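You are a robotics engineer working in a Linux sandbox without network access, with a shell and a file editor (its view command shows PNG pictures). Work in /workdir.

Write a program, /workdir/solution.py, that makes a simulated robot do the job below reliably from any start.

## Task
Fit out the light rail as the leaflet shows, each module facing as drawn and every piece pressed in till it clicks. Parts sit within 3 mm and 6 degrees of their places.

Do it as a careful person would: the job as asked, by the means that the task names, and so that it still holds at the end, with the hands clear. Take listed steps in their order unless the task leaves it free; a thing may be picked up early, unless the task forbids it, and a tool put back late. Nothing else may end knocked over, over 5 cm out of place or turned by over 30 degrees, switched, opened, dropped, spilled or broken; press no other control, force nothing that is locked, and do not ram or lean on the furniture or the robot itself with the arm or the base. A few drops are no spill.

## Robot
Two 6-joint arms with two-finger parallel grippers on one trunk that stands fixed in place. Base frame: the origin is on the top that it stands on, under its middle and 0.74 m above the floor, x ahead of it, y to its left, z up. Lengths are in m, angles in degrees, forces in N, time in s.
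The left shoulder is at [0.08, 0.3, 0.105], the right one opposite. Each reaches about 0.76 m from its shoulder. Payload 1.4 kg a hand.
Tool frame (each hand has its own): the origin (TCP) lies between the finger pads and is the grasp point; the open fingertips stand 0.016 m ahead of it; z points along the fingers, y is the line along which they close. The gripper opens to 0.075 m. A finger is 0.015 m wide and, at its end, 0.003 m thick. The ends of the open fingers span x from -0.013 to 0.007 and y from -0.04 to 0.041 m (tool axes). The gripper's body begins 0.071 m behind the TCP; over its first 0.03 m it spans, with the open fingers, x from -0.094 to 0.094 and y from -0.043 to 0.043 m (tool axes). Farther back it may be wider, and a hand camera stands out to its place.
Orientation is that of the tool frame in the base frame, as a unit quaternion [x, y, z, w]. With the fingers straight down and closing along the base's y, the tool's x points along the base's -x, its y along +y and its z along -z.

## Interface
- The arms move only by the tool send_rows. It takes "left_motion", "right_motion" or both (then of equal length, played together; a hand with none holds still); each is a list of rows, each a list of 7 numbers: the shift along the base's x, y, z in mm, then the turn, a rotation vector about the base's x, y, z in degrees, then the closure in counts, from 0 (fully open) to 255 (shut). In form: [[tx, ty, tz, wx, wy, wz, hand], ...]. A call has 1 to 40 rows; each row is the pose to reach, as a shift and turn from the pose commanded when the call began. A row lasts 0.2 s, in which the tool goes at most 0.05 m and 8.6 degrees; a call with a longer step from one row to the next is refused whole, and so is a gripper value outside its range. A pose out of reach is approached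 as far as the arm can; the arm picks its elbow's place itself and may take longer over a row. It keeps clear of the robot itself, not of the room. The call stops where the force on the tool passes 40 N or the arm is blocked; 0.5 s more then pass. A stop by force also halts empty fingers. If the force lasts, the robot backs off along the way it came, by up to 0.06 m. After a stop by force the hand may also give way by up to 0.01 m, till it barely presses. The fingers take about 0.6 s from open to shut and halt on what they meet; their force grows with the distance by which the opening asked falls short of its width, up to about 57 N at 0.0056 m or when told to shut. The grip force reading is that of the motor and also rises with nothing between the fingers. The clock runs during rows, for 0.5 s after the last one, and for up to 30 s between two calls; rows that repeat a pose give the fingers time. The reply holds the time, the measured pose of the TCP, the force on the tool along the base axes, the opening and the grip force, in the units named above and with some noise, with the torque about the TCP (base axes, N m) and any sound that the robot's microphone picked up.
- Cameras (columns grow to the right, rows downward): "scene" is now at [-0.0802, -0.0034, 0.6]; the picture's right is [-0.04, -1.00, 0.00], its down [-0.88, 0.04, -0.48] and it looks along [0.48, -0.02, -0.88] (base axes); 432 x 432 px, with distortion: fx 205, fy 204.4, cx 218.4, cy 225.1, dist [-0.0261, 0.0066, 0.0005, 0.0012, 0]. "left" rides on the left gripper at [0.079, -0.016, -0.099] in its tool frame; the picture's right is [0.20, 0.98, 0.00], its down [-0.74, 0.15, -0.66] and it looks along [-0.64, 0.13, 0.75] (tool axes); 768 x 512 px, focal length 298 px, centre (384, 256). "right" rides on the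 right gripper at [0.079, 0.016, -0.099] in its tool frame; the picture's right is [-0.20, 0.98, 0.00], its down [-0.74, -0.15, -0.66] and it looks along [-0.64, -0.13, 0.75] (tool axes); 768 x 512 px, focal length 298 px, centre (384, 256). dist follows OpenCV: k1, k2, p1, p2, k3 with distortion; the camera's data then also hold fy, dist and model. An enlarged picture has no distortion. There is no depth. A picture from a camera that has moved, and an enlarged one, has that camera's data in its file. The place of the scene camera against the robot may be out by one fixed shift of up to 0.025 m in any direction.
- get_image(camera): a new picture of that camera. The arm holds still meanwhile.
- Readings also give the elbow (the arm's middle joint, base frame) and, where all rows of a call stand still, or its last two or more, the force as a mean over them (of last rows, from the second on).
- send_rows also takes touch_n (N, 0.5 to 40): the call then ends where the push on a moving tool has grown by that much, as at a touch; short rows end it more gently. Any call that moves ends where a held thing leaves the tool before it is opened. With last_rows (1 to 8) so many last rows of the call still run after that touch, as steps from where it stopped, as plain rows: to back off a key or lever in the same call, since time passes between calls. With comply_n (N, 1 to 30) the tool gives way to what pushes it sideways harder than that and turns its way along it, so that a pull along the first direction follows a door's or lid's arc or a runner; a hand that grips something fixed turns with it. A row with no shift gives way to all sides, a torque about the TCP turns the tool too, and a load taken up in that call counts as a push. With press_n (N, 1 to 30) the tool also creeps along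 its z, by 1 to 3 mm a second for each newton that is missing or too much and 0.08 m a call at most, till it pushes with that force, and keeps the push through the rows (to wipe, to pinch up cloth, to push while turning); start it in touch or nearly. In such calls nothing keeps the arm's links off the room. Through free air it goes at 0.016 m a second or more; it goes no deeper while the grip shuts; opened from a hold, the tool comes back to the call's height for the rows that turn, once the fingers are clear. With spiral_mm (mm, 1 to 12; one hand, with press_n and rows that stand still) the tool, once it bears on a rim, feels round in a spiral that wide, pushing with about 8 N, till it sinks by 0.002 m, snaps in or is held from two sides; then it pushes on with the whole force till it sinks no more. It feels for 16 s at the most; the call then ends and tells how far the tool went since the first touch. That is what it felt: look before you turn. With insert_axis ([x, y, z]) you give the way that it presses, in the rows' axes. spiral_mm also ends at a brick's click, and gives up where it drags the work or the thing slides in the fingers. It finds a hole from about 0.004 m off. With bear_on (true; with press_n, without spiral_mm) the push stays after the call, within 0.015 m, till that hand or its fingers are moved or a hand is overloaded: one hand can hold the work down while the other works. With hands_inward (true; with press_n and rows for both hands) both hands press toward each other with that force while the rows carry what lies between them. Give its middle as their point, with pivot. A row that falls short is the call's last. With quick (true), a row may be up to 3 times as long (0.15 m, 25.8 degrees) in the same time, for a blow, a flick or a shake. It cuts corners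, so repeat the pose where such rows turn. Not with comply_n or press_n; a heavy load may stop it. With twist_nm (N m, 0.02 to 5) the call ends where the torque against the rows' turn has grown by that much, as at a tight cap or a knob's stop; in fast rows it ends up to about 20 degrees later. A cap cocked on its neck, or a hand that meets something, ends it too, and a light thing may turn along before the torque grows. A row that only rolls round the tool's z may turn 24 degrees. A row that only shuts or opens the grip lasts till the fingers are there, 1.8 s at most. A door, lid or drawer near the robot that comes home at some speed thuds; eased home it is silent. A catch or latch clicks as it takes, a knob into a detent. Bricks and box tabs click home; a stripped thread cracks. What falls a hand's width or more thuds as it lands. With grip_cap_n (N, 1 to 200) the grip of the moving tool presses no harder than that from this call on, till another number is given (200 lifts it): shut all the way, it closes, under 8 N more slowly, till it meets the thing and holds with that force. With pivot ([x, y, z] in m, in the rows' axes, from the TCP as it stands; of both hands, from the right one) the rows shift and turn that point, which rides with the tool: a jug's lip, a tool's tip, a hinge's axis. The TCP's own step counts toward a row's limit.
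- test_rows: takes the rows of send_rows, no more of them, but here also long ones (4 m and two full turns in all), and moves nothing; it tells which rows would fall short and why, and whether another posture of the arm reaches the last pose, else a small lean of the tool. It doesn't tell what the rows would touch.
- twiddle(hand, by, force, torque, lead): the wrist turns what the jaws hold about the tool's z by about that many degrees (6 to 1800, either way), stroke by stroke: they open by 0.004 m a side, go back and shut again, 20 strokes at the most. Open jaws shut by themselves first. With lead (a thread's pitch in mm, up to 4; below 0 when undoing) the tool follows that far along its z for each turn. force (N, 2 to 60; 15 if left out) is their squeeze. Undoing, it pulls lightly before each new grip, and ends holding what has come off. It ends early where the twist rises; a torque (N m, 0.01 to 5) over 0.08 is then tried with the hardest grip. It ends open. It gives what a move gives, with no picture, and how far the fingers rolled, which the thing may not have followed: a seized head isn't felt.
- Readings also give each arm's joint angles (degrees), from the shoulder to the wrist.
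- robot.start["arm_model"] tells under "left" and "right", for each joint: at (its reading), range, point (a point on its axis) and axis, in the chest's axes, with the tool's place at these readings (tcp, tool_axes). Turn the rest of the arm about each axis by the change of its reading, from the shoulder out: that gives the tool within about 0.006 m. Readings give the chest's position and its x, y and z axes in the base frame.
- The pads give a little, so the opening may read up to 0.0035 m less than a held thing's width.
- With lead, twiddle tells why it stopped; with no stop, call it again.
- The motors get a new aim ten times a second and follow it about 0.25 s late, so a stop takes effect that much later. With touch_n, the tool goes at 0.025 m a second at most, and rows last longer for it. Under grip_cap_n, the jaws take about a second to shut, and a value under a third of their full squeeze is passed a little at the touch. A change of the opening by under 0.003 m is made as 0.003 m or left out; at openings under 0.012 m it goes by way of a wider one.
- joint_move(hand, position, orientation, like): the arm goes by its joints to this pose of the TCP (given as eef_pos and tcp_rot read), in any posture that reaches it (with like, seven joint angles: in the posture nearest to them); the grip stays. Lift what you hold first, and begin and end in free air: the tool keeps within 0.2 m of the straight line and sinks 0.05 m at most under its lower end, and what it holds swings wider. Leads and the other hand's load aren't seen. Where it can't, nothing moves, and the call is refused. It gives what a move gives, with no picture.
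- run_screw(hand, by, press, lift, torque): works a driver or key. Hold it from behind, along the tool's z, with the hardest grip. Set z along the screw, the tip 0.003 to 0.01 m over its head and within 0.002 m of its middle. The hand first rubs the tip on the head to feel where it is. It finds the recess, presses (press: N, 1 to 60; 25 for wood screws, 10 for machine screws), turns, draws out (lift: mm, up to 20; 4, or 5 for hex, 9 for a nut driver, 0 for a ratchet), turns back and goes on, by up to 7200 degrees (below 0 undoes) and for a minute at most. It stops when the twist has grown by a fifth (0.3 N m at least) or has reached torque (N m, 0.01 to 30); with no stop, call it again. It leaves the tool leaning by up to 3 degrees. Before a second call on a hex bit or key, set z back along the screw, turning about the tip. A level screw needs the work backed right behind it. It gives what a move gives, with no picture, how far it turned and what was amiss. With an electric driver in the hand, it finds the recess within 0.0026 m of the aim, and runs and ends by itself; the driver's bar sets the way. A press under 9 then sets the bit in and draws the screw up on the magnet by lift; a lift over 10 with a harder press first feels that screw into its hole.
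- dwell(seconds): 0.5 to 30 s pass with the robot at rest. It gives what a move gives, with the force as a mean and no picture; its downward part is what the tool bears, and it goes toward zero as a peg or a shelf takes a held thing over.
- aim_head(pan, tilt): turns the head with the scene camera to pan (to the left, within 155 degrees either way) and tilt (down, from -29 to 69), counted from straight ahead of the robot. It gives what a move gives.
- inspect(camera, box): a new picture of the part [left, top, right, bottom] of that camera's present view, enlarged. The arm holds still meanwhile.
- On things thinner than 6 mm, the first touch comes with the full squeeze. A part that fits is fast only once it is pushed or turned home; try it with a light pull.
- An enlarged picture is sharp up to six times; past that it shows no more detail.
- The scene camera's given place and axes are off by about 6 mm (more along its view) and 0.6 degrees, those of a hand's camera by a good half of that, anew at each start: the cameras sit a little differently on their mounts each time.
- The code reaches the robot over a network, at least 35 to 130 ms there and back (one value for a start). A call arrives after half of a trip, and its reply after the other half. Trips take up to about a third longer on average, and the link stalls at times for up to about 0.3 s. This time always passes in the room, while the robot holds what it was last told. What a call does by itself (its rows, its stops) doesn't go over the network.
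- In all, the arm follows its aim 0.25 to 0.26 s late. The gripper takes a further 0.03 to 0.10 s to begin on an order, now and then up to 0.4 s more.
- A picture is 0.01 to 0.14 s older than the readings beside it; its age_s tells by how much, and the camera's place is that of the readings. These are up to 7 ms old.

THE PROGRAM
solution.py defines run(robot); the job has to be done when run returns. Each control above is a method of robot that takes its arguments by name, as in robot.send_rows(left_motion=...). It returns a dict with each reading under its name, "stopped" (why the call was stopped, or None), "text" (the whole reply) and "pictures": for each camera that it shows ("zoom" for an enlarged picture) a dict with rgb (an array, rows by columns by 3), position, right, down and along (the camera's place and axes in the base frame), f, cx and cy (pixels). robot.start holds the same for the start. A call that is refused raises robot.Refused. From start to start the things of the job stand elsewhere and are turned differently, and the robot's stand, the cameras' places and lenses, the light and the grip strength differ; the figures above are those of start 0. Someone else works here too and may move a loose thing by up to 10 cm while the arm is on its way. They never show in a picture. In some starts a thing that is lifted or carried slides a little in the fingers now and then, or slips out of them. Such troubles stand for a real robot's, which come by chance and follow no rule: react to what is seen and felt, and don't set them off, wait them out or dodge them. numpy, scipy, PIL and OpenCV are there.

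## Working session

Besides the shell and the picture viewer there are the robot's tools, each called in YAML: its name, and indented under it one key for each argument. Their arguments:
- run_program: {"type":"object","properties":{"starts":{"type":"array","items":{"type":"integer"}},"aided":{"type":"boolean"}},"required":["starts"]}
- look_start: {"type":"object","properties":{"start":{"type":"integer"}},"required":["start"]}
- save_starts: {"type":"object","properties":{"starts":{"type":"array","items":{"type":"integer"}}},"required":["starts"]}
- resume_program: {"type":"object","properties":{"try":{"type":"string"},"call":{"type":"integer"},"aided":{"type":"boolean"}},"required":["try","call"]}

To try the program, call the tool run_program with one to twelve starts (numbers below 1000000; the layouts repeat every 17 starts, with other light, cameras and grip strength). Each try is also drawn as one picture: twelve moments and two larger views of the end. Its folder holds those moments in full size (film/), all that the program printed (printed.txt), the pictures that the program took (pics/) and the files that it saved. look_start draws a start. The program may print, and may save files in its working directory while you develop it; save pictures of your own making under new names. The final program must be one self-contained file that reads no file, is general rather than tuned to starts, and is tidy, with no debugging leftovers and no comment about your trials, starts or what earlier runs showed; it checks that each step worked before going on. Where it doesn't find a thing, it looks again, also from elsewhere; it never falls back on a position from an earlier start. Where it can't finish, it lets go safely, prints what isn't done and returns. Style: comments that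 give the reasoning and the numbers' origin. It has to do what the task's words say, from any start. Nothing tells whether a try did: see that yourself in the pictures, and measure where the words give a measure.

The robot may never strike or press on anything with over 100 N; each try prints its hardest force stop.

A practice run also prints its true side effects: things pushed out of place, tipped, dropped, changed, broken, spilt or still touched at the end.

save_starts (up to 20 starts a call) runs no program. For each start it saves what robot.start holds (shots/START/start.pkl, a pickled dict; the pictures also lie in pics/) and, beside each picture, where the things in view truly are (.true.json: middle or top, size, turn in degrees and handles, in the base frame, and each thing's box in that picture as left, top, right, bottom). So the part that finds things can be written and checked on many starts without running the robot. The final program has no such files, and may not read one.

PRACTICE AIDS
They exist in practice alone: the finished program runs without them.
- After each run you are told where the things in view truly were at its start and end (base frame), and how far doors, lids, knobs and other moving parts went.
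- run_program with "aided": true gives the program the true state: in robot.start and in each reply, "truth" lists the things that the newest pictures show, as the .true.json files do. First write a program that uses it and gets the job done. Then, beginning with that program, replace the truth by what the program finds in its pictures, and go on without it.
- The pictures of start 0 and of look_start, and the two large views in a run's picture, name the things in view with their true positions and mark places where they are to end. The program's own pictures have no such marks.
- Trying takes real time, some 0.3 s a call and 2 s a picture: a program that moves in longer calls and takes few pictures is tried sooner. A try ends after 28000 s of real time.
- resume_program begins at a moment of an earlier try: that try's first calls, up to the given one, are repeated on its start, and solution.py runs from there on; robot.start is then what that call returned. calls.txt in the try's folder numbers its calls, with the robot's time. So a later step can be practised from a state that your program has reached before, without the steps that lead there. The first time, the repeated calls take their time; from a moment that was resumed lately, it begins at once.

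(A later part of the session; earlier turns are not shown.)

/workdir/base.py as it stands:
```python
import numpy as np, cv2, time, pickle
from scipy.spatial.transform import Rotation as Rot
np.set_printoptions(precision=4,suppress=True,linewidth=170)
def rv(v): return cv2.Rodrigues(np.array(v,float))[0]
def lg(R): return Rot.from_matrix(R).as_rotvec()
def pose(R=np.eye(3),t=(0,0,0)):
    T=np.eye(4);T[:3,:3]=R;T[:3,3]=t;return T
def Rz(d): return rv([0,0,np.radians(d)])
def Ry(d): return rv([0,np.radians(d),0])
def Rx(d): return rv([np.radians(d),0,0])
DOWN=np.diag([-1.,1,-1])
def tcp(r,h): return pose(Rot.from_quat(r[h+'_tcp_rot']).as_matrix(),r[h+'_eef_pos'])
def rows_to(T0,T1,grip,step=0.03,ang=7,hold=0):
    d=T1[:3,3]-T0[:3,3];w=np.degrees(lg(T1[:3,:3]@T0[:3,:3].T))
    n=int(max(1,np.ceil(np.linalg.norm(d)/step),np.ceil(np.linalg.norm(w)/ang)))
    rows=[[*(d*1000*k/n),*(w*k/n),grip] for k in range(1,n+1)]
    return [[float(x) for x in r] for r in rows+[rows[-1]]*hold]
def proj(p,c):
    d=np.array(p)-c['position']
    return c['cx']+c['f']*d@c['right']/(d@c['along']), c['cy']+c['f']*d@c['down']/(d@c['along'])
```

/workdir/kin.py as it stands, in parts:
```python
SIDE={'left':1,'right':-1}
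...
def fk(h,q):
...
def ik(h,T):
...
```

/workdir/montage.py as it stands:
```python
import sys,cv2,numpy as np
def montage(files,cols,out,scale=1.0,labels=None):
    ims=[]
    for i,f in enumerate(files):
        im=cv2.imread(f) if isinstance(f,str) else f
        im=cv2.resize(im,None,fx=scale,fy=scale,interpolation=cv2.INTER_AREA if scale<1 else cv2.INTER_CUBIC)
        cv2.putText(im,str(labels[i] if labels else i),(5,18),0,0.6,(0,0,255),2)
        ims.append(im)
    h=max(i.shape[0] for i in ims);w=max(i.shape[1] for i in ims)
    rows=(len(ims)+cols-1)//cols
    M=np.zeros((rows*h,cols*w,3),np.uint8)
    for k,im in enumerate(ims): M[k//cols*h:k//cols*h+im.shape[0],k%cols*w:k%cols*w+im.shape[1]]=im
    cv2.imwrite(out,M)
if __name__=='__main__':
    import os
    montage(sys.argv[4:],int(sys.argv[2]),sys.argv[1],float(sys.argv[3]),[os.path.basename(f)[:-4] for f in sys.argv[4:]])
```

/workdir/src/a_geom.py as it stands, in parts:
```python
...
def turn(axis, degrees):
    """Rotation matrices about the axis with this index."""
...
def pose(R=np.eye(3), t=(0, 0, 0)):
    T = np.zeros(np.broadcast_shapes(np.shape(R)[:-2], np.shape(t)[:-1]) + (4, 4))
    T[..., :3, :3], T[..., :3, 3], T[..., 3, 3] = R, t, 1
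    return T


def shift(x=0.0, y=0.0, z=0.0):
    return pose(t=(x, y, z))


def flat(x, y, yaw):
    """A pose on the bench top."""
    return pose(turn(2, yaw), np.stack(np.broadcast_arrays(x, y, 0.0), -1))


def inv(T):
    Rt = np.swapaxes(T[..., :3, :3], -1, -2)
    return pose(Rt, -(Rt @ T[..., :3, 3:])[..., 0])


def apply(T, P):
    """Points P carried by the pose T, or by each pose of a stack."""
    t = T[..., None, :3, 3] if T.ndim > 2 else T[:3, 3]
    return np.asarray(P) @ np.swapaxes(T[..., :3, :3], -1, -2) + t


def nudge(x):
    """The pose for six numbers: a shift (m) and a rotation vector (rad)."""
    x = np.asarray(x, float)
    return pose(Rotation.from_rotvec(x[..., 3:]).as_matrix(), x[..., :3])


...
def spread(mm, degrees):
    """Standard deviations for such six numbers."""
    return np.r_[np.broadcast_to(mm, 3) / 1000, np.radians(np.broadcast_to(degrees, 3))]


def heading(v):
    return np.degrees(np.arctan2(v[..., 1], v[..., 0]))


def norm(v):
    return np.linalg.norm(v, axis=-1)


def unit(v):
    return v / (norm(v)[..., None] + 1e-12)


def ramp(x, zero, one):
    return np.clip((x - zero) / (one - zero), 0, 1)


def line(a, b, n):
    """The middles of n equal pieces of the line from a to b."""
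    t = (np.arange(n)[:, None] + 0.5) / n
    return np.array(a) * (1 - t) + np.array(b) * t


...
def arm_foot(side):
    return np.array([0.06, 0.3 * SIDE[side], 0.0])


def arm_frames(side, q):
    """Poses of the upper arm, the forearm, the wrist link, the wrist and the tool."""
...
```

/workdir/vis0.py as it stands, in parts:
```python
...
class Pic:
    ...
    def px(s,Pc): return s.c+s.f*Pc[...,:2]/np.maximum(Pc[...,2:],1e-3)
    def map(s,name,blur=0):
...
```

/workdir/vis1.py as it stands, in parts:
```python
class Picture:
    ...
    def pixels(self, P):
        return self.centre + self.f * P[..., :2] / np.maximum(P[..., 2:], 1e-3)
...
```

```bash
cd /workdir
cat > t.py <<'E'
exec(open('base.py').read());exec(open('kin.py').read());exec(open('vis0.py').read())
from montage import montage
from scipy.optimize import least_squares
G,Ts=pickle.load(open('railfit.pkl','rb'));L=pickle.load(open('runs/007_start12/log.pkl','rb'))[::2]
for T in Ts: T[:3,3]*=62/61
Ts=[T@pose(t=[0,0,.00074]) for T in Ts];pics=[Pic(l[1]) for l in L]
# screws: triangulate white discs
for sx in(-1,1):
  for sy in(-1,1):
    obs=[]
    for p,T in zip(pics,Ts):
        uv=p.px(apply(T,[sx*.127,sy*.033,.009]));n,lab,st,ce=cv2.connectedComponentsWithStats((p.map('white')>.5).astype(np.uint8))
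        k=[i for i in range(1,n) if 30<st[i,4]<900 and np.linalg.norm(ce[i]-uv)<16 and st[i,4]>.65*st[i,2]*st[i,3]]
        if k and apply(T,[sx*.127,sy*.033,.009])[2]<.2: obs.append((p,T,ce[k[0]]))
    r=least_squares(lambda x:np.concatenate([p.px(apply(T,x))-c for p,T,c in obs]),[sx*.127,sy*.033,.009],x_scale=.001,loss='cauchy');print(len(obs),r.x,np.median(abs(r.fun)))
def rect(p,T,o,a,b,n,m):
    u,v=np.meshgrid(np.arange(n),np.arange(m));P=np.array(o)+u[...,None]*np.array(a)+v[...,None]*np.array(b)
    im=cv2.remap(p.rgb,p.px(apply(T,P)).astype(np.float32),None,cv2.INTER_CUBIC).clip(0,255).astype(np.uint8)[...,::-1].copy()
    im[::50,::3]=(0,255,0);im[::3,::50]=(0,255,0);return im
a=rect(pics[8],Ts[8],(-.2,-.0232,.02),(.0001,0,0),(0,0,-.0001),1000,250)
b=rect(pics[5],Ts[5],(.1,.05,.008),(.0001,0,0),(0,-.0001,0),500,300)
c=rect(pics[6],Ts[6],(.1,.05,.008),(.0001,0,0),(0,-.0001,0),500,300)
cv2.imwrite('v/a.png',np.vstack([a,np.hstack([b,c])]))
E
python3 t.py
cat > exp.py <<'E'
def run(robot):
    r=robot.start;log=[]
    def go(h,q1):
        nonlocal r
        q0=ik(h,tcp(r,h));T0=tcp(r,h);q1=np.array(q1,float)
        n=int(np.abs(q1-q0).max()/5)+2
        rows=[]
        for k in range(1,n+1):
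            M=fk(h,q0+(q1-q0)*k/n);rows.append([*((M-T0)[:3,3]*1000),*np.degrees(lg(M[:3,:3]@T0[:3,:3].T)),0])
        r=robot.send_rows(**{h+'_motion':[[float(x) for x in w] for w in rows+rows[-1:]*2]})
        log.append((h,robot.get_image(camera=h)['pictures'][h],r))
    go('left',[0,-10,100,75,0,0])
    go('right',[0,-10,100,75,0,0])
    go('right',[100,-30,110,85,0,0])
    go('right',[80,-30,110,80,0,0])
    go('right',[10,0,80,80,0,0])
    go('left',[-60,10,80,80,0,0])
    for pan in (-80,-27,27,80):
        r=robot.aim_head(pan=pan,tilt=60);print(list(r['pictures']))
        log.append(('scene',robot.inspect(camera='scene',box=[0,0,432,432])['pictures']['zoom'],r))
    pickle.dump(log,open('log.pkl','wb'))
E
cat base.py kin.py exp.py > solution.py
```

```text
2 [-0.1243 -0.0325  0.0092] 0.3266958881413302
2 [-0.1238  0.033   0.0065] 0.08258974923764129
7 [ 0.124  -0.033   0.0063] 0.18073302854256923
4 [0.1239 0.0333 0.0044] 0.2853629538701341
```

View /workdir/v/a.png

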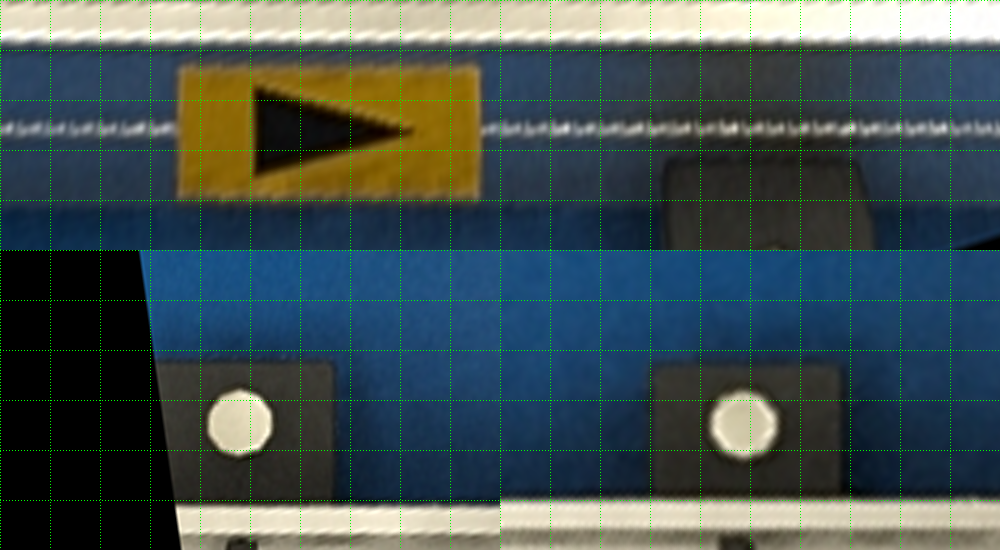

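run_program:
  starts: [12]
  aided: true

```text
start 12: the program ran to its end; ended at 28 s after 20 calls; force stops 0; side effects: none; picture: runs/009_start12/film.png
truly, at the start (base frame, m): feed module middle [0.221, -0.057, 0.013], turned -138.0 degrees; green light module middle [0.17, -0.197, 0.016], turned -19.0 degrees; red light module middle [0.264, 0.224, 0.016], turned -38.0 degrees; white light module middle [-0.059, 0.134, 0.016], turned 137.0 degrees; yellow light module middle [0.681, 0.337, 0.016], turned -141.0 degrees; purple light module middle [0.51, 0.389, 0.016], turned -35.0 degrees; end cap middle [0.471, 0.166, 0.011], turned 56.0 degrees; end cap middle [0.358, 0.04, 0.011], turned 105.0 degrees; light rail leaflet middle [0.557, -0.009, 0.133], turned -138.0 degrees
truly, at the end (base frame, m): feed module middle [0.221, -0.057, 0.013], turned -138.0 degrees; green light module middle [0.17, -0.197, 0.016], turned -19.0 degrees; red light module middle [0.264, 0.224, 0.016], turned -38.0 degrees; white light module middle [-0.059, 0.134, 0.016], turned 137.0 degrees; yellow light module middle [0.681, 0.337, 0.016], turned -141.0 degrees; purple light module middle [0.51, 0.389, 0.016], turned -35.0 degrees; end cap middle [0.471, 0.166, 0.011], turned 56.0 degrees; end cap middle [0.358, 0.04, 0.011], turned 105.0 degrees; light rail leaflet middle [0.557, -0.009, 0.133], turned -138.0 degrees
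[]
[]
[]
[]
```

```bash
cd /workdir; cat > t.py <<'E'
exec(open('base.py').read())
from montage import montage
L=pickle.load(open('runs/009_start12/log.pkl','rb'))
ims=[]
for h,c,r in L[2:4]+L[6:]:
    im=np.ascontiguousarray(c['rgb'][...,::-1])
    if h!='scene':
        for x in(-.2,-.1,0,.1):
            P=[proj([x,0,z],c) for z in np.arange(0,.41,.1)]
            for p in P: cv2.circle(im,tuple(np.clip(p,-999,1999).astype(int)),3,(0,0,255) if x==0 else (0,255,0),-1)
    else: print(c['position'],c['f']); im=cv2.resize(im,(384,384))
    ims.append(im)
cv2.imwrite('v/b.png',np.vstack([np.hstack(ims[:2]),np.hstack(ims[2:])]))
E
python3 t.py
```

```text
[-0.1458 -0.0807  0.6017] 233.1
[-0.087  -0.0372  0.6017] 233.1
[-0.0871  0.0373  0.6017] 233.1
[-0.1459  0.0807  0.6017] 233.1
```

View /workdir/v/b.png

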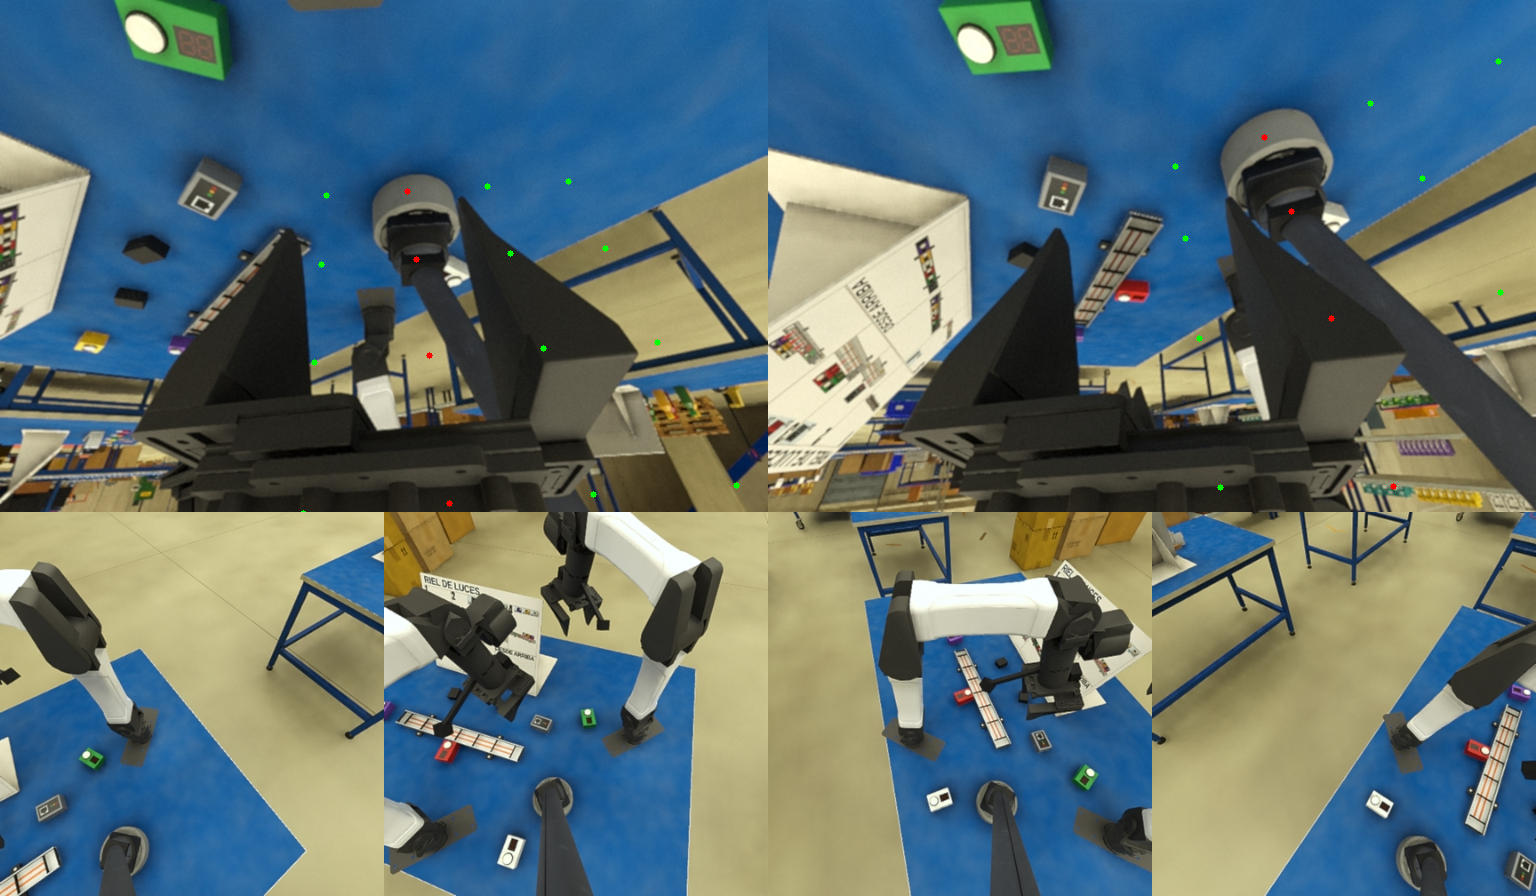

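```bash
cd /workdir; cat > t.py <<'E'
exec(open('src/a_geom.py').read());exec(open('vis1.py').read())
import pickle,json
ims=[]
for s in (3,9,7,13):
    r=pickle.load(open(f'shots/{s}/start.pkl','rb'));c=r['pictures']['scene']
    t=[t for t in json.load(open(f'shots/{s}/pics/000_scene.true.json'))['things'] if 'leaf' in t['name']]
    if not t: continue
    t=t[0];T=flat(*t['centre'][:2],t['yaw']);p=Picture(c)
    K=np.array([[c['f'],0,c['cx']],[0,c['fy'],c['cy']],[0,0,1]]);K2=np.array([[c['f'],0,c['cx']],[0,c['f'],c['cy']],[0,0,1]])
    im=cv2.undistort(c['rgb'],K,c['dist'],None,K2)[...,::-1];im=cv2.resize(im,None,fx=3,fy=3,interpolation=cv2.INTER_CUBIC)
    for P,col in(([[-.21,-.0965,.003],[.21,-.0965,.003],[.21,.045,.265],[-.21,.045,.265]],(0,0,255)),([[-.21,-.0965,0],[.21,-.0965,0],[.21,.0965,0],[-.21,.0965,0]],(0,255,0))):
        uv=(p.pixels(apply(inv(p.T)@T,P))+.5)*3;cv2.polylines(im,[uv.astype(np.int32)],True,col,1)
    u,v=((p.pixels(apply(inv(p.T)@T,[0,0,.13]))+.5)*3).astype(int);v=max(v,256);ims.append(im[v-256:v+256,u-256:u+256])
out=pickle.load(open('runs/005_start12/grip.pkl','rb'))
FING=np.array([[.016,-.005,.005,.003],[0,-.02,.007,.007],[-.02,-.042,.008,.014],[-.042,-.094,.009,.024],[-.055,-.094,.009,.024]])
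hs=[]
for k in(0,3):
    _,T,w,c=out[k];p=Picture(c);im=(255*(c['rgb'][...,::-1]/255.)**.6).astype(np.uint8)
    C=inv(p.T)@T@inv(nudge([-0.0026,0.0005,-0.0015,0.0019,0.0031,0.0012]))
    for s in(-1,1):
        S=[[[x,s*(w/2+y),z] for x,y in((a,0),(b,0),(b,t),(a,t))] for z,a,b,t in FING]
        for A,B in zip(S,S[1:]): cv2.polylines(im,[cv2.convexHull(p.pixels(apply(C,A+B)).astype(np.int32))],True,(0,255,0),1)
    cv2.polylines(im,[cv2.convexHull(p.pixels(apply(C,[[x,y,z] for x in(-.094,.008) for y in(-.047,.047) for z in(-.05,-.078)])).astype(np.int32))],True,(0,0,255),1)
    hs.append(im[130:])
cv2.imwrite('v/c.png',np.vstack([np.hstack(ims),np.hstack(hs)]))
E
python3 t.py
```

```text
(no output)
```

View /workdir/v/c.png

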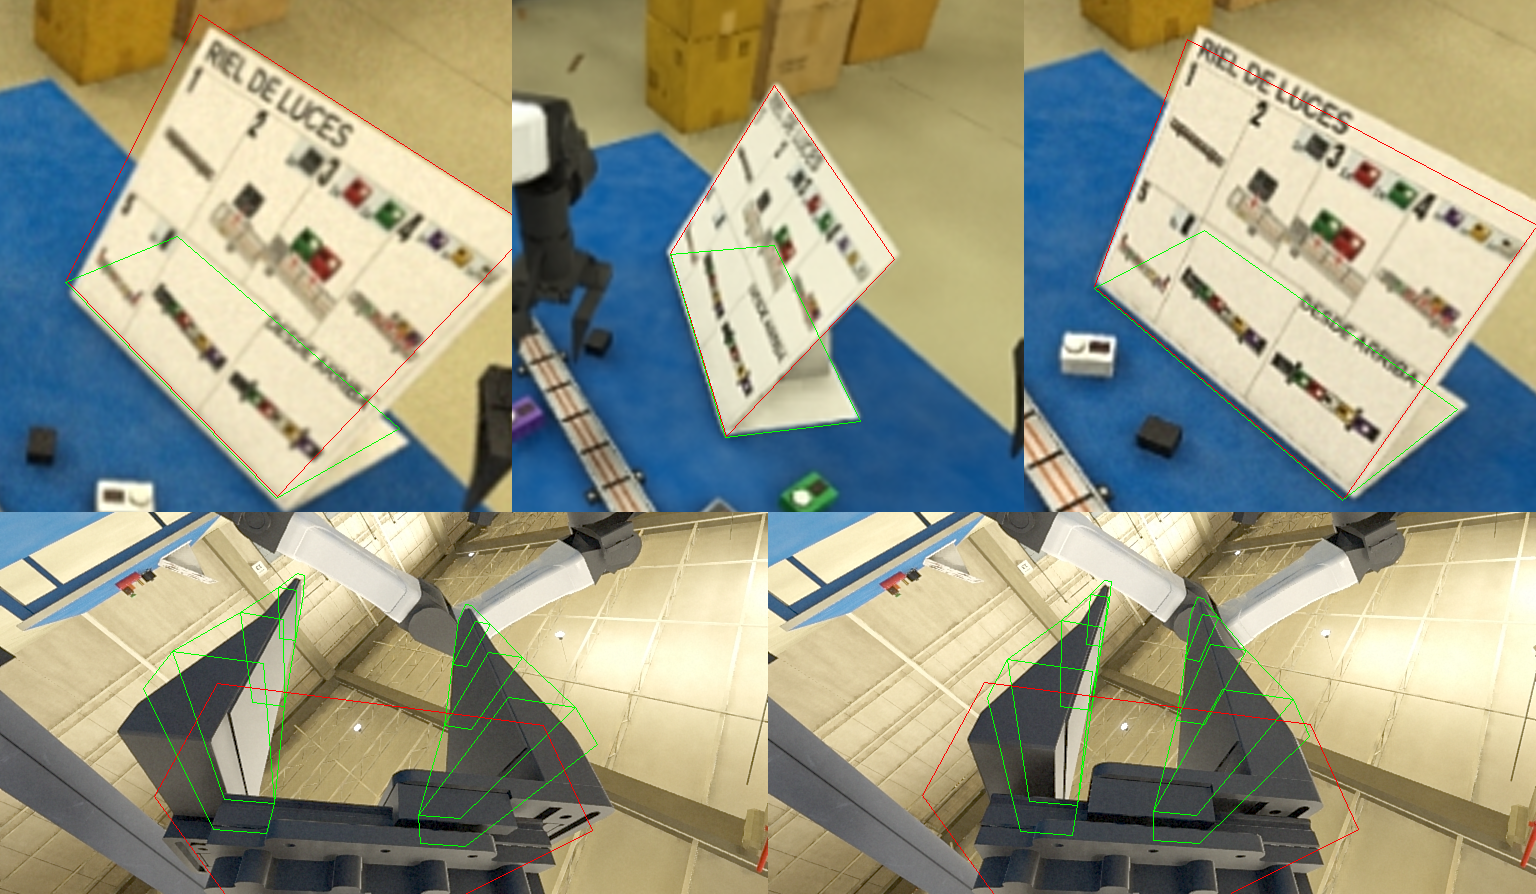

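```bash
cd /workdir
cat > src/b_things.py <<'E'
# ------------------------------------------------------------------ the things
# Sizes are measured in close-up pictures, with a module's 58 x 40 mm as the scale.
# A part's frame is at the middle of its body: x along the rail, toward a module's button or the
# feed's lamps, and z up as it sits in the rail. The rail's frame is on the bench under its middle,
# x from the feed's end to the other end; the yellow arrow is then on the wall at -y.

MODULE = np.array([0.029, 0.020, 0.013])          # half sizes
CAP = np.array([0.011, 0.020, 0.0155])
ROUNDING = 0.0018
BUTTON_X, BUTTON_HEIGHT = 0.0145, 0.005
PITCH = 0.062                                     # 58 mm, 1 mm of play and a divider of 3 mm
DIVIDERS = np.r_[-0.212, PITCH * np.arange(-3, 4), 0.212]
RAIL_END, WALL_IN, WALL_OUT = 0.2135, 0.0205, 0.0232
FLOOR, COPPER_TOP, DIVIDER_TOP, WALL_TOP = 0.007, 0.0074, 0.0126, 0.016
SCREWS = [np.array([x, y, 0.006]) for x in (-0.124, 0.124) for y in (-0.033, 0.033)]
LABEL = np.array([[-0.181, -WALL_OUT, 0.002], [-0.153, -WALL_OUT, 0.0125]])
# The leaflet's frame is under the middle of its stand; the board faces -y and leans back.
BOARD_FOOT, BOARD_TOP, BOARD_HALF = np.array([0, -0.0965, 0]), np.array([0, 0.045, 0.265]), 0.21

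# What the leaflet shows, in the order of its steps: name, colour, slot counted from the arrow's
# end. The feed's socket and every display are toward that end; the caps' ribs are up.
BUILD = [("feed module", "grey", 1), ("green module", "green", 2), ("red module", "red", 3),
         ("white module", "white", 4), ("yellow module", "yellow", 5),
         ("purple module", "purple", 6), ("first end cap", "dark", 0),
         ("second end cap", "dark", 7)]


class Edges:
    """Points on the edges that a thing shows: where, the way along the edge, the way out of the
    colour that it bounds, how deep that colour is, and whether the edge is part of the outline."""

    def __init__(self):
        self.rows = []

    def add(self, points, along, out, colour, depth, outline=False, weight=1.0):
        self.rows += [(p, along, out, colour, depth, outline, weight) for p in points]

    def box(self, half, eye, colour):
        """The outline of a rounded box: the rays from the eye graze the rounding of some edges."""
        core = half - ROUNDING
        for k, along in enumerate(np.eye(3)):
            across = np.eye(3)[[k - 1, k - 2]]
            for signs in ((1, 1), (1, -1), (-1, 1), (-1, -1)):
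                middle = core * (signs @ across)
                out = unit(np.cross(along, middle - eye))
                out *= np.sign(out @ middle)
                if np.all(across @ out * signs >= 0):
                    ends = middle + np.outer([-1, 1], along) * (core[k] - 0.001)
                    self.add(line(*ends, round(core[k] / 0.0015)) + ROUNDING * out,
                             along, out, colour, 0.003, outline=True)

    def rectangle(self, x0, x1, y, z, outward, colour, depth):
        for x, s in ((x0, -1), (x1, 1)):
            self.add(line((x, 0.001 - y, z), (x, y - 0.001, z), 8), Y, X * s * outward, colour, depth)
            self.add(line((x0 + 0.001, s * y, z), (x1 - 0.001, s * y, z), 9), X, Y * s * outward,
                     colour, depth)

    def arc(self, centre, radius, towards, half_angle, outward, colour, depth, n=14):
        for out in turn(2, towards + np.linspace(-half_angle, half_angle, n))[:, :, 0]:
            self.add([centre + radius * out], np.array([-out[1], out[0], 0]), out * outward,
                     colour, depth)

    def include(self, other, T, weight):
        R = T[:3, :3]
        self.rows += [(R @ p + T[:3, 3], R @ along, R @ out, colour, depth, False, w * weight)
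                      for p, along, out, colour, depth, _, w in other.rows]

    def table(self):
        names = ("at", "along", "out", "colour", "depth", "outline", "weight")
        return {name: np.array(column) for name, column in zip(names, zip(*self.rows))}


class Part:
    def __init__(self, name, colour, slot):
        self.name, self.colour, self.slot = name, colour, slot
        self.is_cap = colour == "dark"
        self.half = CAP if self.is_cap else MODULE
        self.T = None             # in the base frame; None while it is not found
        self.top_known = False    # whether the face that belongs up has been told from its opposite
        self.in_rail = None       # pose in the rail's frame, once it is there

    def seat(self):
        return shift(DIVIDERS[self.slot:self.slot + 2].mean(), 0, FLOOR + self.half[2])

    def edges(self, eye):
        e, top = Edges(), self.half[2]
        e.box(self.half, eye, self.colour)
        if self.is_cap or eye[2] - top < 0.2 * norm(eye):
            return e
        if self.colour == "grey":
            e.rectangle(-0.025, 0.025, 0.015, top, -1, "light", 0.002)       # the dark label
            e.rectangle(-0.021, -0.0028, 0.0085, top, 1, "white", 0.001)     # the socket's frame
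        else:
            e.rectangle(-0.0254, -0.0015, 0.009, top, -1, self.colour, 0.002)    # the display
            near = heading(eye - BUTTON_X * X)
            e.arc(np.array([BUTTON_X, 0, top]), 0.0117, near, 80, -1, self.colour, 0.0012)
            if self.colour != "white":
                e.arc(np.array([BUTTON_X, 0, top + BUTTON_HEIGHT]), 0.01, near + 180, 95, 1,
                      "white", 0.003)
        return e

    def boxes(self, T):
        """The space that it fills, as pairs of a pose and half sizes."""
        if self.colour in ("dark", "grey"):
            return [(T, self.half)]
        button = T @ shift(BUTTON_X, 0, self.half[2] + BUTTON_HEIGHT / 2)
        return [(T, self.half), (button, np.array([0.0105, 0.0105, BUTTON_HEIGHT / 2]))]

    def lowest(self, R):
        """How far it reaches below its middle when turned by R."""
        return np.abs(R[..., 2, :]) @ (self.half - ROUNDING) + ROUNDING

    def resting(self, face, x, y, yaw):
        """Poses on the bench; face turns the part so that the wanted side is up."""
        return flat(x, y, yaw) @ pose(face, self.lowest(face) * Z)


UPRIGHT = np.eye(3)
ON_END = [turn(1, -90), turn(1, 90)]
ON_SIDE = [turn(0, 90), turn(0, -90)]
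OVERTURNED = turn(0, 180)


class Rail:
    def __init__(self, parts):
        self.parts, self.T = parts, None

    def fitted(self):
        return [p for p in self.parts if p.in_rail is not None]

    def edges(self, eye):
        e, taken = Edges(), [p.slot for p in self.fitted()]
        for slot in range(8):
            if slot in taken:
                continue
            a, b = DIVIDERS[slot:slot + 2]
            # The floor mirrors a divider, so its foot is a less sure edge than its top.
            for x, s in ((a + 0.0015, 1), (b - 0.0015, -1)):
                z, weight = (COPPER_TOP, 0.6) if s * (eye[0] - x) > 0 else (DIVIDER_TOP, 1.0)
                e.add(line((x, -0.017, z), (x, 0.017, z), 12), Y, X * s, "dark", 0.0015,
                      weight=weight)
            if 0 < slot < 7:
                for y, s in ((-0.009, -1), (-0.004, 1), (0.004, -1), (0.009, 1)):
                    e.add(line((a + 0.007, y, COPPER_TOP), (b - 0.007, y, COPPER_TOP), 6), X, Y * s,
                          "copper", 0.002)
        for s in (-1, 1):
            e.add(line((-0.21, s * WALL_OUT, WALL_TOP), (0.21, s * WALL_OUT, WALL_TOP), 60), X,
                  Y * s, "white", 0.0012, outline=True)
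            for y in (-0.0218, 0.0218):
                e.add([(s * RAIL_END, y, WALL_TOP)], Y, X * s, "white", 0.003, outline=True)
        for screw in SCREWS:
            e.arc(screw, 0.0034, 0, 162, 1, "white", 0.0017, n=10)
        for p in self.fitted():
            e.include(p.edges(apply(inv(p.in_rail), eye)), p.in_rail, 0.5)
        return e

    def walls(self, T):
        half = np.array([RAIL_END, (WALL_OUT - WALL_IN) / 2, WALL_TOP / 2])
        return [(T @ shift(0, s * (WALL_IN + half[1]), half[2]), half) for s in (-1, 1)]

    def boxes(self, T):
        body = (T @ shift(z=WALL_TOP / 2), np.array([RAIL_END, WALL_OUT, WALL_TOP / 2]))
        feet = [(T @ shift(x, 0, 0.003), np.array([0.01, 0.043, 0.003])) for x in (-0.124, 0.124)]
        return [body] + feet


def leaflet_boxes(T):
    """The board, and the stand behind it as steps under the board."""
    up = BOARD_TOP - BOARD_FOOT
    board = T @ pose(turn(0, -heading(up[[2, 1]])), (BOARD_FOOT + BOARD_TOP) / 2)
    boxes = [(board, np.array([BOARD_HALF, 0.004, norm(up) / 2]))]
    for share in (0.3, 0.6, 0.9):
        _, front, top = BOARD_FOOT + share * up
        half = np.array([BOARD_HALF, (-BOARD_FOOT[1] - front) / 2, top / 2])
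        boxes.append((T @ shift(0, front + half[1], half[2]), half))
    return boxes


# ------------------------------------------------------------------ the robot's own shape
# Taken from pictures of the hand and the trunk. A finger is a wedge; each of its sections gives
# z, the least and the greatest x, and the thickness, in the tool's frame.

TIP = 0.016
FINGER = np.array([[TIP, -0.006, 0.006, 0.003], [0.0, -0.017, 0.007, 0.006],
                   [-0.025, -0.042, 0.008, 0.013], [-0.049, -0.088, 0.009, 0.026],
                   [-0.062, -0.094, 0.009, 0.030]])
PALM = np.array([[x, y, z] for x in (-0.094, 0.009) for y in (-0.047, 0.047)
                 for z in (-0.062, -0.085)])
FULL_OPENING = 0.075


def balls(points, radius):
    return np.c_[points, np.full(len(points), radius)]


def hand_balls(side, opening):
    """The hand as balls (x, y, z, radius) in the tool's frame: fingers first, then its bulk."""
    fingers = []
    for z in (0.0145, 0.009, 0.002, -0.008, -0.02, -0.035, -0.056):
        low, high, thick = (np.interp(-z, -FINGER[:, 0], FINGER[:, k]) for k in (1, 2, 3))
        radius = min(thick / 2, 0.008)
        for x in np.linspace(low + radius, high - radius, 3):
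            fingers += [(x, s * (opening / 2 + thick - radius), z, radius) for s in (-1, 1)]
    y = -0.018 * SIDE[side]
    bulk = [balls([(x, y, -0.076) for x in (-0.082, -0.044, -0.006) for y in (-0.034, 0, 0.034)],
                  0.015),
            balls(line((-0.044, 0, -0.085), (-0.044, 0, -0.19), 3), 0.034),
            balls(line((-0.015, 0, -0.115), (0.08, y, -0.11), 4), 0.009),
            balls([(0.088, y, -0.11)], 0.019)]
    return np.array(fingers), np.vstack(bulk)


LINK_BALLS = [balls(line((0, 0, 0.02), (0, 0, 0.29), 6), 0.043),
              np.vstack([balls(line((-0.01, 0, 0.055), (0.27, 0, 0.06), 6), 0.043)]),
              balls([(0.04, 0, -0.03), (0.045, 0, -0.074), (0.075, 0, -0.074)], 0.037)]
TRUNK_BALLS = np.vstack([balls([(0, 0, 0.012)], 0.058), balls([(0, 0, 0.07)], 0.045),
                         balls(line((0, 0, 0.09), (-0.16, 0, 0.56), 16), 0.026)])


def placed(T, some):
    radii = np.broadcast_to(some[:, 3:], T.shape[:-2] + (len(some), 1))
    return np.concatenate([apply(T, some[:, :3]), radii], -1)


def foot_balls(side):
    return balls(arm_foot(side) + line((0, 0, 0), (0.015, 0, 0.13), 3), 0.052)


def foot_plate(side):
    return pose(t=arm_foot(side) + 0.004 * Z), np.array([0.04, 0.102, 0.004])


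def arm_balls(side, q, opening):
    frames = arm_frames(side, q)
    links = [placed(T, some) for T, some in zip(frames, LINK_BALLS)]
    return np.vstack(links + [placed(frames[-1], np.vstack(hand_balls(side, opening))),
                              foot_balls(side)])

E
cat > src/c_vision.py <<'E'
# ------------------------------------------------------------------ seeing
# Colours are told by ratios, which brightness and a mild colour cast leave alone. Each map goes
# from 0 to 1. Upright faces mirror the blue bench, so the neutral colours allow some blue.

def blueness(r, b):
    return (b - r) / (b + r + 20)


COLOURS = {
    "bench": lambda r, g, b: (ramp(blueness(r, b), 0.25, 0.42) * ramp(g / (r + 5), 1.0, 1.3)
                              * ramp(b / (g + 5), 0.95, 1.15)),
    "copper": lambda r, g, b: (ramp(blueness(r, b), -0.18, -0.35) * ramp(g / (r + 5), 0.3, 0.42)
                               * ramp(g / (r + 5), 0.87, 0.77)),
    "white": lambda r, g, b: (ramp(np.minimum(r, b), 60, 140) * ramp(g / (r + 5), 0.75, 0.85)
                              * ramp(blueness(r, b), 0.35, 0.2)),
    "paper": lambda r, g, b: ramp(np.minimum(r, g), 90, 130) * ramp(b / (r + 5), 0.68, 0.78),
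    "dark": lambda r, g, b: ramp(np.maximum(r, g), 115, 80) * ramp(abs(blueness(r, b)), 0.42, 0.25),
    "grey": lambda r, g, b: ramp(abs(blueness(r, b)), 0.35, 0.2) * ramp(g, 30, 60) * ramp(g, 225, 185),
    "red": lambda r, g, b: ramp((r - np.maximum(g, b)) / (r + 30), 0.38, 0.52),
    "green": lambda r, g, b: ramp((g - np.maximum(r, b)) / (g + 30), 0.05, 0.2),
    "yellow": lambda r, g, b: ramp(blueness(r, b), -0.25, -0.42) * ramp(g / (r + 5), 0.62, 0.72),
    "purple": lambda r, g, b: (ramp((r - g) / (r + 30), 0.0, 0.12)
                               * ramp((b - g) / (b + 30), 0.15, 0.3)),
    "light": lambda r, g, b: np.minimum(g / 150, 1),
}


def sample(image, uv, outside=np.nan):
    """The image at the pixels uv, an array of at least two rows of points."""
    out = cv2.remap(image, uv.reshape(-1, uv.shape[-2], 2).astype(np.float32), None,
                    cv2.INTER_LINEAR, borderMode=cv2.BORDER_CONSTANT, borderValue=(outside,) * 3)
    return out.reshape(uv.shape[:-1] + image.shape[2:])


class Picture:
    """An undistorted picture, the pose T of its camera, and where the robot hides the view."""

    def __init__(self, data):
        self.rgb = data["rgb"].astype(np.float32)
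        self.f, self.centre = data["f"], np.array([data["cx"], data["cy"]]) - 0.5
        axes = Rotation.from_matrix(np.c_[data["right"], data["down"], data["along"]])
        self.T = pose(axes.as_matrix(), data["position"])
        self.hidden = np.zeros(self.rgb.shape[:2], np.float32)
        self.maps = {}

    @property
    def eye(self):
        return self.T[:3, 3]

    def pixels(self, P):
        C = (P - self.eye) @ self.T[:3, :3]
        return np.clip(self.centre + self.f * C[..., :2] / np.maximum(C[..., 2:], 1e-3), -9e3, 9e3)

    def hide_hull(self, P, margin):
        hull = cv2.convexHull(self.pixels(P).astype(np.int32))
        cv2.fillConvexPoly(self.hidden, hull, 1)
        cv2.polylines(self.hidden, [hull], True, 1, max(1, round(2 * margin * self.f)))

    def hide_balls(self, some, margin):
        for ball in some:
            way = ball[:3] - self.eye
            if unit(way) @ self.T[:3, 2] > 0.45:
                a = unit(np.cross(way, self.T[:3, 0]))
                rim = turn(2, np.arange(0, 360, 30))[:, :2, 0] @ [a, np.cross(unit(way), a)]
                self.hide_hull(ball[:3] + rim * (ball[3] + margin), 0)

    def hide_hand(self, tool, opening):
        # The margin covers the 3 mm by which the camera may sit off its given place.
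        for s in (-1, 1):
            rings = [[(x, s * (opening / 2 + y), z) for x in (low, high) for y in (0, thick)]
                     for z, low, high, thick in FINGER]
            for a, b in zip(rings, rings[1:]):
                self.hide_hull(apply(tool, a + b), 0.015)
        self.hide_hull(apply(tool, PALM), 0.015)

    def map(self, colour, blur=0):
        """How much each pixel is of this colour; not a number where the robot hides it."""
        if (colour, blur) not in self.maps:
            m = COLOURS[colour](*cv2.split(cv2.GaussianBlur(self.rgb, (0, 0), 0.7)))
            m = cv2.GaussianBlur(m, (0, 0), blur) if blur else m
            self.maps[colour, blur] = np.where(self.hidden > 0, np.nan, m).astype(np.float32)
        return self.maps[colour, blur]

    def read(self, colour, P, blur=0):
        return sample(self.map(colour, blur), self.pixels(P))


def behind(P, eye, boxes):
    """Which of the points P some box hides from the eye. A box doesn't hide its own surface."""
    hit = np.zeros(len(P), bool)
    for T, half in boxes:
        start, way = apply(inv(T), eye), (P - eye) @ T[:3, :3] + 1e-12
        a, b = (-half - start) / way, (half - start) / way
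        enter, leave = np.minimum(a, b).max(1), np.maximum(a, b).min(1)
        hit |= ((leave - enter) * norm(way) > 0.0015) & (enter < 1 - 0.002 / norm(way)) & (leave > 0)
    return hit


def visible_edges(thing, T, picture, blockers):
    edges = thing.edges(apply(inv(T), picture.eye)).table()
    P = apply(T, edges["at"])
    if isinstance(thing, Rail):
        blockers = blockers + thing.walls(T) + [(T @ p.in_rail, p.half - 0.0008)
                                                for p in thing.fitted()]
    keep = ~behind(P, picture.eye, blockers)
    return {name: column[keep] for name, column in edges.items()}


def likeness(picture, edges, poses, blur=0, on_bench=True):
    """For each pose, the sum over the edges of how well their two sides match, and how many of the
    edges are in view. A loose thing's outline should have the bench outside it."""
    total, count = np.zeros(len(poses)), np.zeros(len(poses))
    for colour in set(edges["colour"]):
        for outline in (False, True):
            k = (edges["colour"] == colour) & (edges["outline"] == outline)
            if k.any():
                at, out, depth = edges["at"][k], edges["out"][k], edges["depth"][k, None]
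                inner = picture.read(colour, apply(poses, at - out * depth), blur)
                beyond = apply(poses, at + out * np.maximum(depth, 0.0025 * outline))
                if outline and on_bench:
                    match = inner * picture.read("bench", beyond, blur)
                else:
                    match = inner - picture.read(colour, beyond, blur)
                total += np.nansum(match, 1)
                count += np.isfinite(match).sum(1)
    return total, count


def evolve(score, T, sigma, rounds=7, size=300):
    """The best pose near T, by drawing poses and narrowing in on the best tenth of them."""
    draw = np.random.default_rng(0)
    mean, cover = np.zeros(6), np.eye(6)
    for k in range(rounds):
        x = draw.multivariate_normal(mean, cover, size)
        x[0] = mean
        best = x[np.argsort(-score(T @ nudge(x * sigma), k / rounds))[:size // 10]]
        mean, cover = best.mean(0), 1.2 * np.cov(best.T) + 0.1 * cover
    return T @ nudge(mean * sigma)


def search(picture, thing, T, sigma, blockers, frame=None, on_bench=True):
    """Coarse fit by colours. The uncertainty sigma is that of the given frame, else of T."""
    frame = T if frame is None else frame
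    edges, rest = visible_edges(thing, T, picture, blockers), inv(frame) @ T
    widest = min(sigma[:3].max() / 2, 0.003) * picture.f / norm(frame[:3, 3] - picture.eye)

    def score(frames, progress):
        blur = round(widest * (1 - progress) ** 2)
        total, count = likeness(picture, edges, frames @ rest, blur, on_bench)
        return total - 0.15 * count

    return evolve(score, frame, sigma) @ rest


def find_edges(picture, edges, T, reach):
    """Looks across each expected edge, up to reach pixels, for the sharpest step out of its colour.
    Gives the steps' pixels, the directions looked along, which were in view and which found."""
    P = apply(T, edges["at"])
    uv = picture.pixels(P)
    along, out = (picture.pixels(P + 1e-4 * edges[k] @ T[:3, :3].T) - uv for k in ("along", "out"))
    across = unit(along[:, ::-1] * [1, -1])
    across *= np.sign((across * out).sum(1))[:, None]
    offsets = np.arange(-reach - 2, reach + 2.1, 0.5)
    strip = uv[:, None] + across[:, None] * offsets[:, None]
    colour = np.zeros(strip.shape[:2])
    for name in set(edges["colour"]):
        k = edges["colour"] == name
        colour[k] = sample(picture.map(name), strip[k])
    rgb = sample(picture.rgb, strip, 0)
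    step = norm(rgb[:, :-4] - rgb[:, 4:])
    before, here, after = step[:, 1:-3], step[:, 2:-2], step[:, 3:-1]
    leaves = np.clip(np.nan_to_num(colour[:, :-8] - colour[:, 8:]), 0, 0.6)
    gain = here * leaves * (here >= before) * (here >= after)
    k = np.arange(len(P)), gain.argmax(1)
    peak = 0.25 * (before[k] - after[k]) / (before[k] - 2 * here[k] + after[k] - 1e-6)
    in_view = np.isfinite(colour).all(1) & ((P - picture.eye) @ picture.T[:3, 2] > 0.03)
    found = in_view & (gain[k] > 2.5)
    return uv + across * (offsets[k[1] + 4] + peak * found)[:, None], across, in_view, found


class Fit:
    """A thing's pose T, fitted to its edges in some pictures, starting from a pose that is good to
    sigma in the given frame. share is the part of the edges in view that agree with the result,
    count their number, and doubt the standard deviations that remain."""

    def __init__(self, pictures, thing, T, sigma, blockers, frame=None, reaches=(6, 4, 2.5, 1.5)):
        frame = T if frame is None else frame
        rest, x = inv(frame) @ T, np.zeros(6)
        for reach in reaches:
            now = frame @ nudge(x) @ rest
            views = []
            for picture in pictures:
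                # An enlarged picture is searched over more of its pixels, though a smaller angle.
                wide = reach * np.sqrt(max(picture.f / pictures[0].f, 1))
                edges = visible_edges(thing, now, picture, blockers)
                uv, across, in_view, found = find_edges(picture, edges, now, wide)
                views.append((picture, apply(rest, edges["at"][found]), uv[found], across[found],
                              edges["weight"][found], wide, in_view.sum()))
            for _ in range(4):
                F = frame @ nudge(x)
                H, g, self.count = np.diag(sigma ** -2.0), -x / sigma ** 2, 0
                for picture, at, uv, across, weight, wide, _ in views:
                    P = apply(F, at)
                    miss = ((uv - picture.pixels(P)) * across).sum(1)
                    C = apply(inv(picture.T), P)
                    pull = np.c_[across, -(across * C[:, :2]).sum(1) / C[:, 2]] * picture.f / C[:, 2:]
                    pull = pull @ picture.T[:3, :3].T @ F[:3, :3]
                    J = np.c_[pull, np.cross(at, pull)]
                    w = weight ** 2 / (1 + (3 * miss / wide) ** 2)
                    H, g = H + J.T @ (J * w[:, None]), g + J.T @ (w * miss)
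                    self.count += int((abs(miss) < 0.6 * wide).sum())
                x = x + np.linalg.solve(H, g)
        self.T = frame @ nudge(x) @ rest
        self.share = self.count / max(sum(view[-1] for view in views), 1)
        self.doubt = np.sqrt(np.diag(np.linalg.inv(H)))

E
cat > dev.py <<'E'
# offline helpers
import glob,pickle,sys,time,json,os
from montage import montage
for _f in sorted(glob.glob('/workdir/src/[a-h]_*.py')): exec(compile(open(_f).read(),_f,'exec'))
np.set_printoptions(precision=4,suppress=True,linewidth=170)
def bgr(p): return np.ascontiguousarray(p.rgb[...,::-1].clip(0,255).astype(np.uint8))
def draw(im,p,thing,T,blockers=[],col=(0,255,0),r=1):
    e=visible_edges(thing,T,p,blockers)
    for u in p.pixels(apply(T,e['at'])): cv2.circle(im,tuple(u.round().astype(int).tolist()),r,col,-1)
    return im
def fmt(x): return '[%s | %s]'%(' '.join('%.2f'%v for v in x[:3]*1000),' '.join('%.2f'%v for v in np.degrees(x[3:])))
E
cat > t.py <<'E'
exec(open('dev.py').read())
L=pickle.load(open('runs/007_start12/log.pkl','rb'));G,Ts=pickle.load(open('railfit.pkl','rb'))
rail=Rail([]);T0=flat(.3115,.178,-134.7);ims=[]
for i in range(12):
    t=time.time()
    p,z=Picture(L[2*i][1]),Picture(L[2*i+1][1]);tool=L[2*i][2];z.T=p.T
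    p.hide_hand(tool,.075);z.hide_hand(tool,.075)
    T=search(p,rail,T0,spread(7,3),[],frame=tool);t1=time.time()
    f=Fit([p],rail,T,spread(7,3),[],frame=tool);g=Fit([p,z],rail,T,spread(7,3),[],frame=tool)
    R=Ts[i].copy();R[:3,3]*=62/61;R=p.T@R@shift(z=.00074)
    print(i,round(t1-t,2),round(time.time()-t1,2),round(f.share,2),f.count,fmt(gap(tool,f.T@inv(R)@tool)),fmt(gap(tool,g.T@inv(R)@tool)),fmt(f.doubt))
    im=draw(bgr(p),p,rail,f.T);im[cv2.Canny(p.hidden.astype(np.uint8)*255,50,100)>0]=(0,0,255);ims.append(im)
montage(ims[1:3],2,'v/a.png')
E
python3 t.py
```

```text
0 0.3 0.05 1.0 163 [0.02 -0.16 -0.37 | -0.12 0.15 -0.03] [0.02 -0.20 -0.22 | -0.15 0.08 -0.03] [0.37 0.68 0.43 | 0.60 0.34 0.11]
1 0.19 0.05 1.0 217 [0.30 0.67 -0.39 | 0.55 -0.14 0.04] [0.22 0.34 -0.12 | 0.28 -0.15 0.00] [0.44 0.72 0.38 | 0.56 0.37 0.07]
2 0.19 0.05 1.0 354 [0.03 -0.21 -0.20 | -0.15 0.07 -0.02] [-0.01 -0.18 -0.09 | -0.16 0.06 -0.01] [0.11 0.42 0.31 | 0.39 0.10 0.04]
3 0.22 0.05 1.0 232 [0.65 -0.31 -1.26 | -0.06 0.25 -0.05] [0.16 0.02 -0.19 | 0.05 -0.00 -0.01] [0.33 0.49 0.87 | 0.45 0.25 0.08]
4 0.18 0.05 0.99 287 [0.53 -0.03 -0.16 | -0.04 -0.53 -0.00] [0.26 -0.02 -0.11 | -0.02 -0.27 -0.01] [0.29 0.12 0.39 | 0.13 0.28 0.06]
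5 0.19 0.05 0.94 109 [-0.22 0.57 0.05 | 0.93 0.32 0.17] [-0.22 0.31 -0.03 | 0.45 0.31 0.08] [0.38 0.62 0.38 | 0.81 0.48 0.15]
6 0.18 0.04 0.99 197 [0.17 -0.11 -0.19 | -0.06 -0.10 0.02] [0.12 -0.13 -0.07 | -0.10 -0.07 -0.03] [0.65 0.72 0.35 | 0.58 0.42 0.24]
7 0.18 0.04 0.95 361 [0.38 -0.05 -0.22 | -0.04 -0.35 -0.01] [0.20 -0.02 -0.12 | -0.03 -0.21 -0.00] [0.18 0.12 0.15 | 0.06 0.17 0.03]
8 0.18 0.04 0.97 250 [0.38 -0.03 -0.28 | -0.04 -0.33 -0.00] [0.20 -0.01 -0.13 | -0.00 -0.19 0.02] [0.23 0.21 0.27 | 0.14 0.21 0.05]
9 0.19 0.05 0.96 208 [0.55 -0.50 -0.09 | -0.32 -0.40 0.13] [0.23 -0.16 -0.04 | -0.12 -0.17 0.04] [0.39 0.33 0.24 | 0.25 0.28 0.12]
10 0.18 0.05 1.0 350 [-0.13 -0.43 -0.11 | -0.18 0.08 -0.07] [-0.23 -0.28 -0.23 | -0.11 0.12 -0.05] [0.45 1.17 0.38 | 0.51 0.18 0.18]
11 0.18 0.04 1.0 255 [0.24 -0.80 -0.24 | -0.49 -0.09 0.02] [-0.04 -0.18 -0.16 | -0.11 0.05 -0.02] [0.37 0.62 0.32 | 0.39 0.24 0.09]
```

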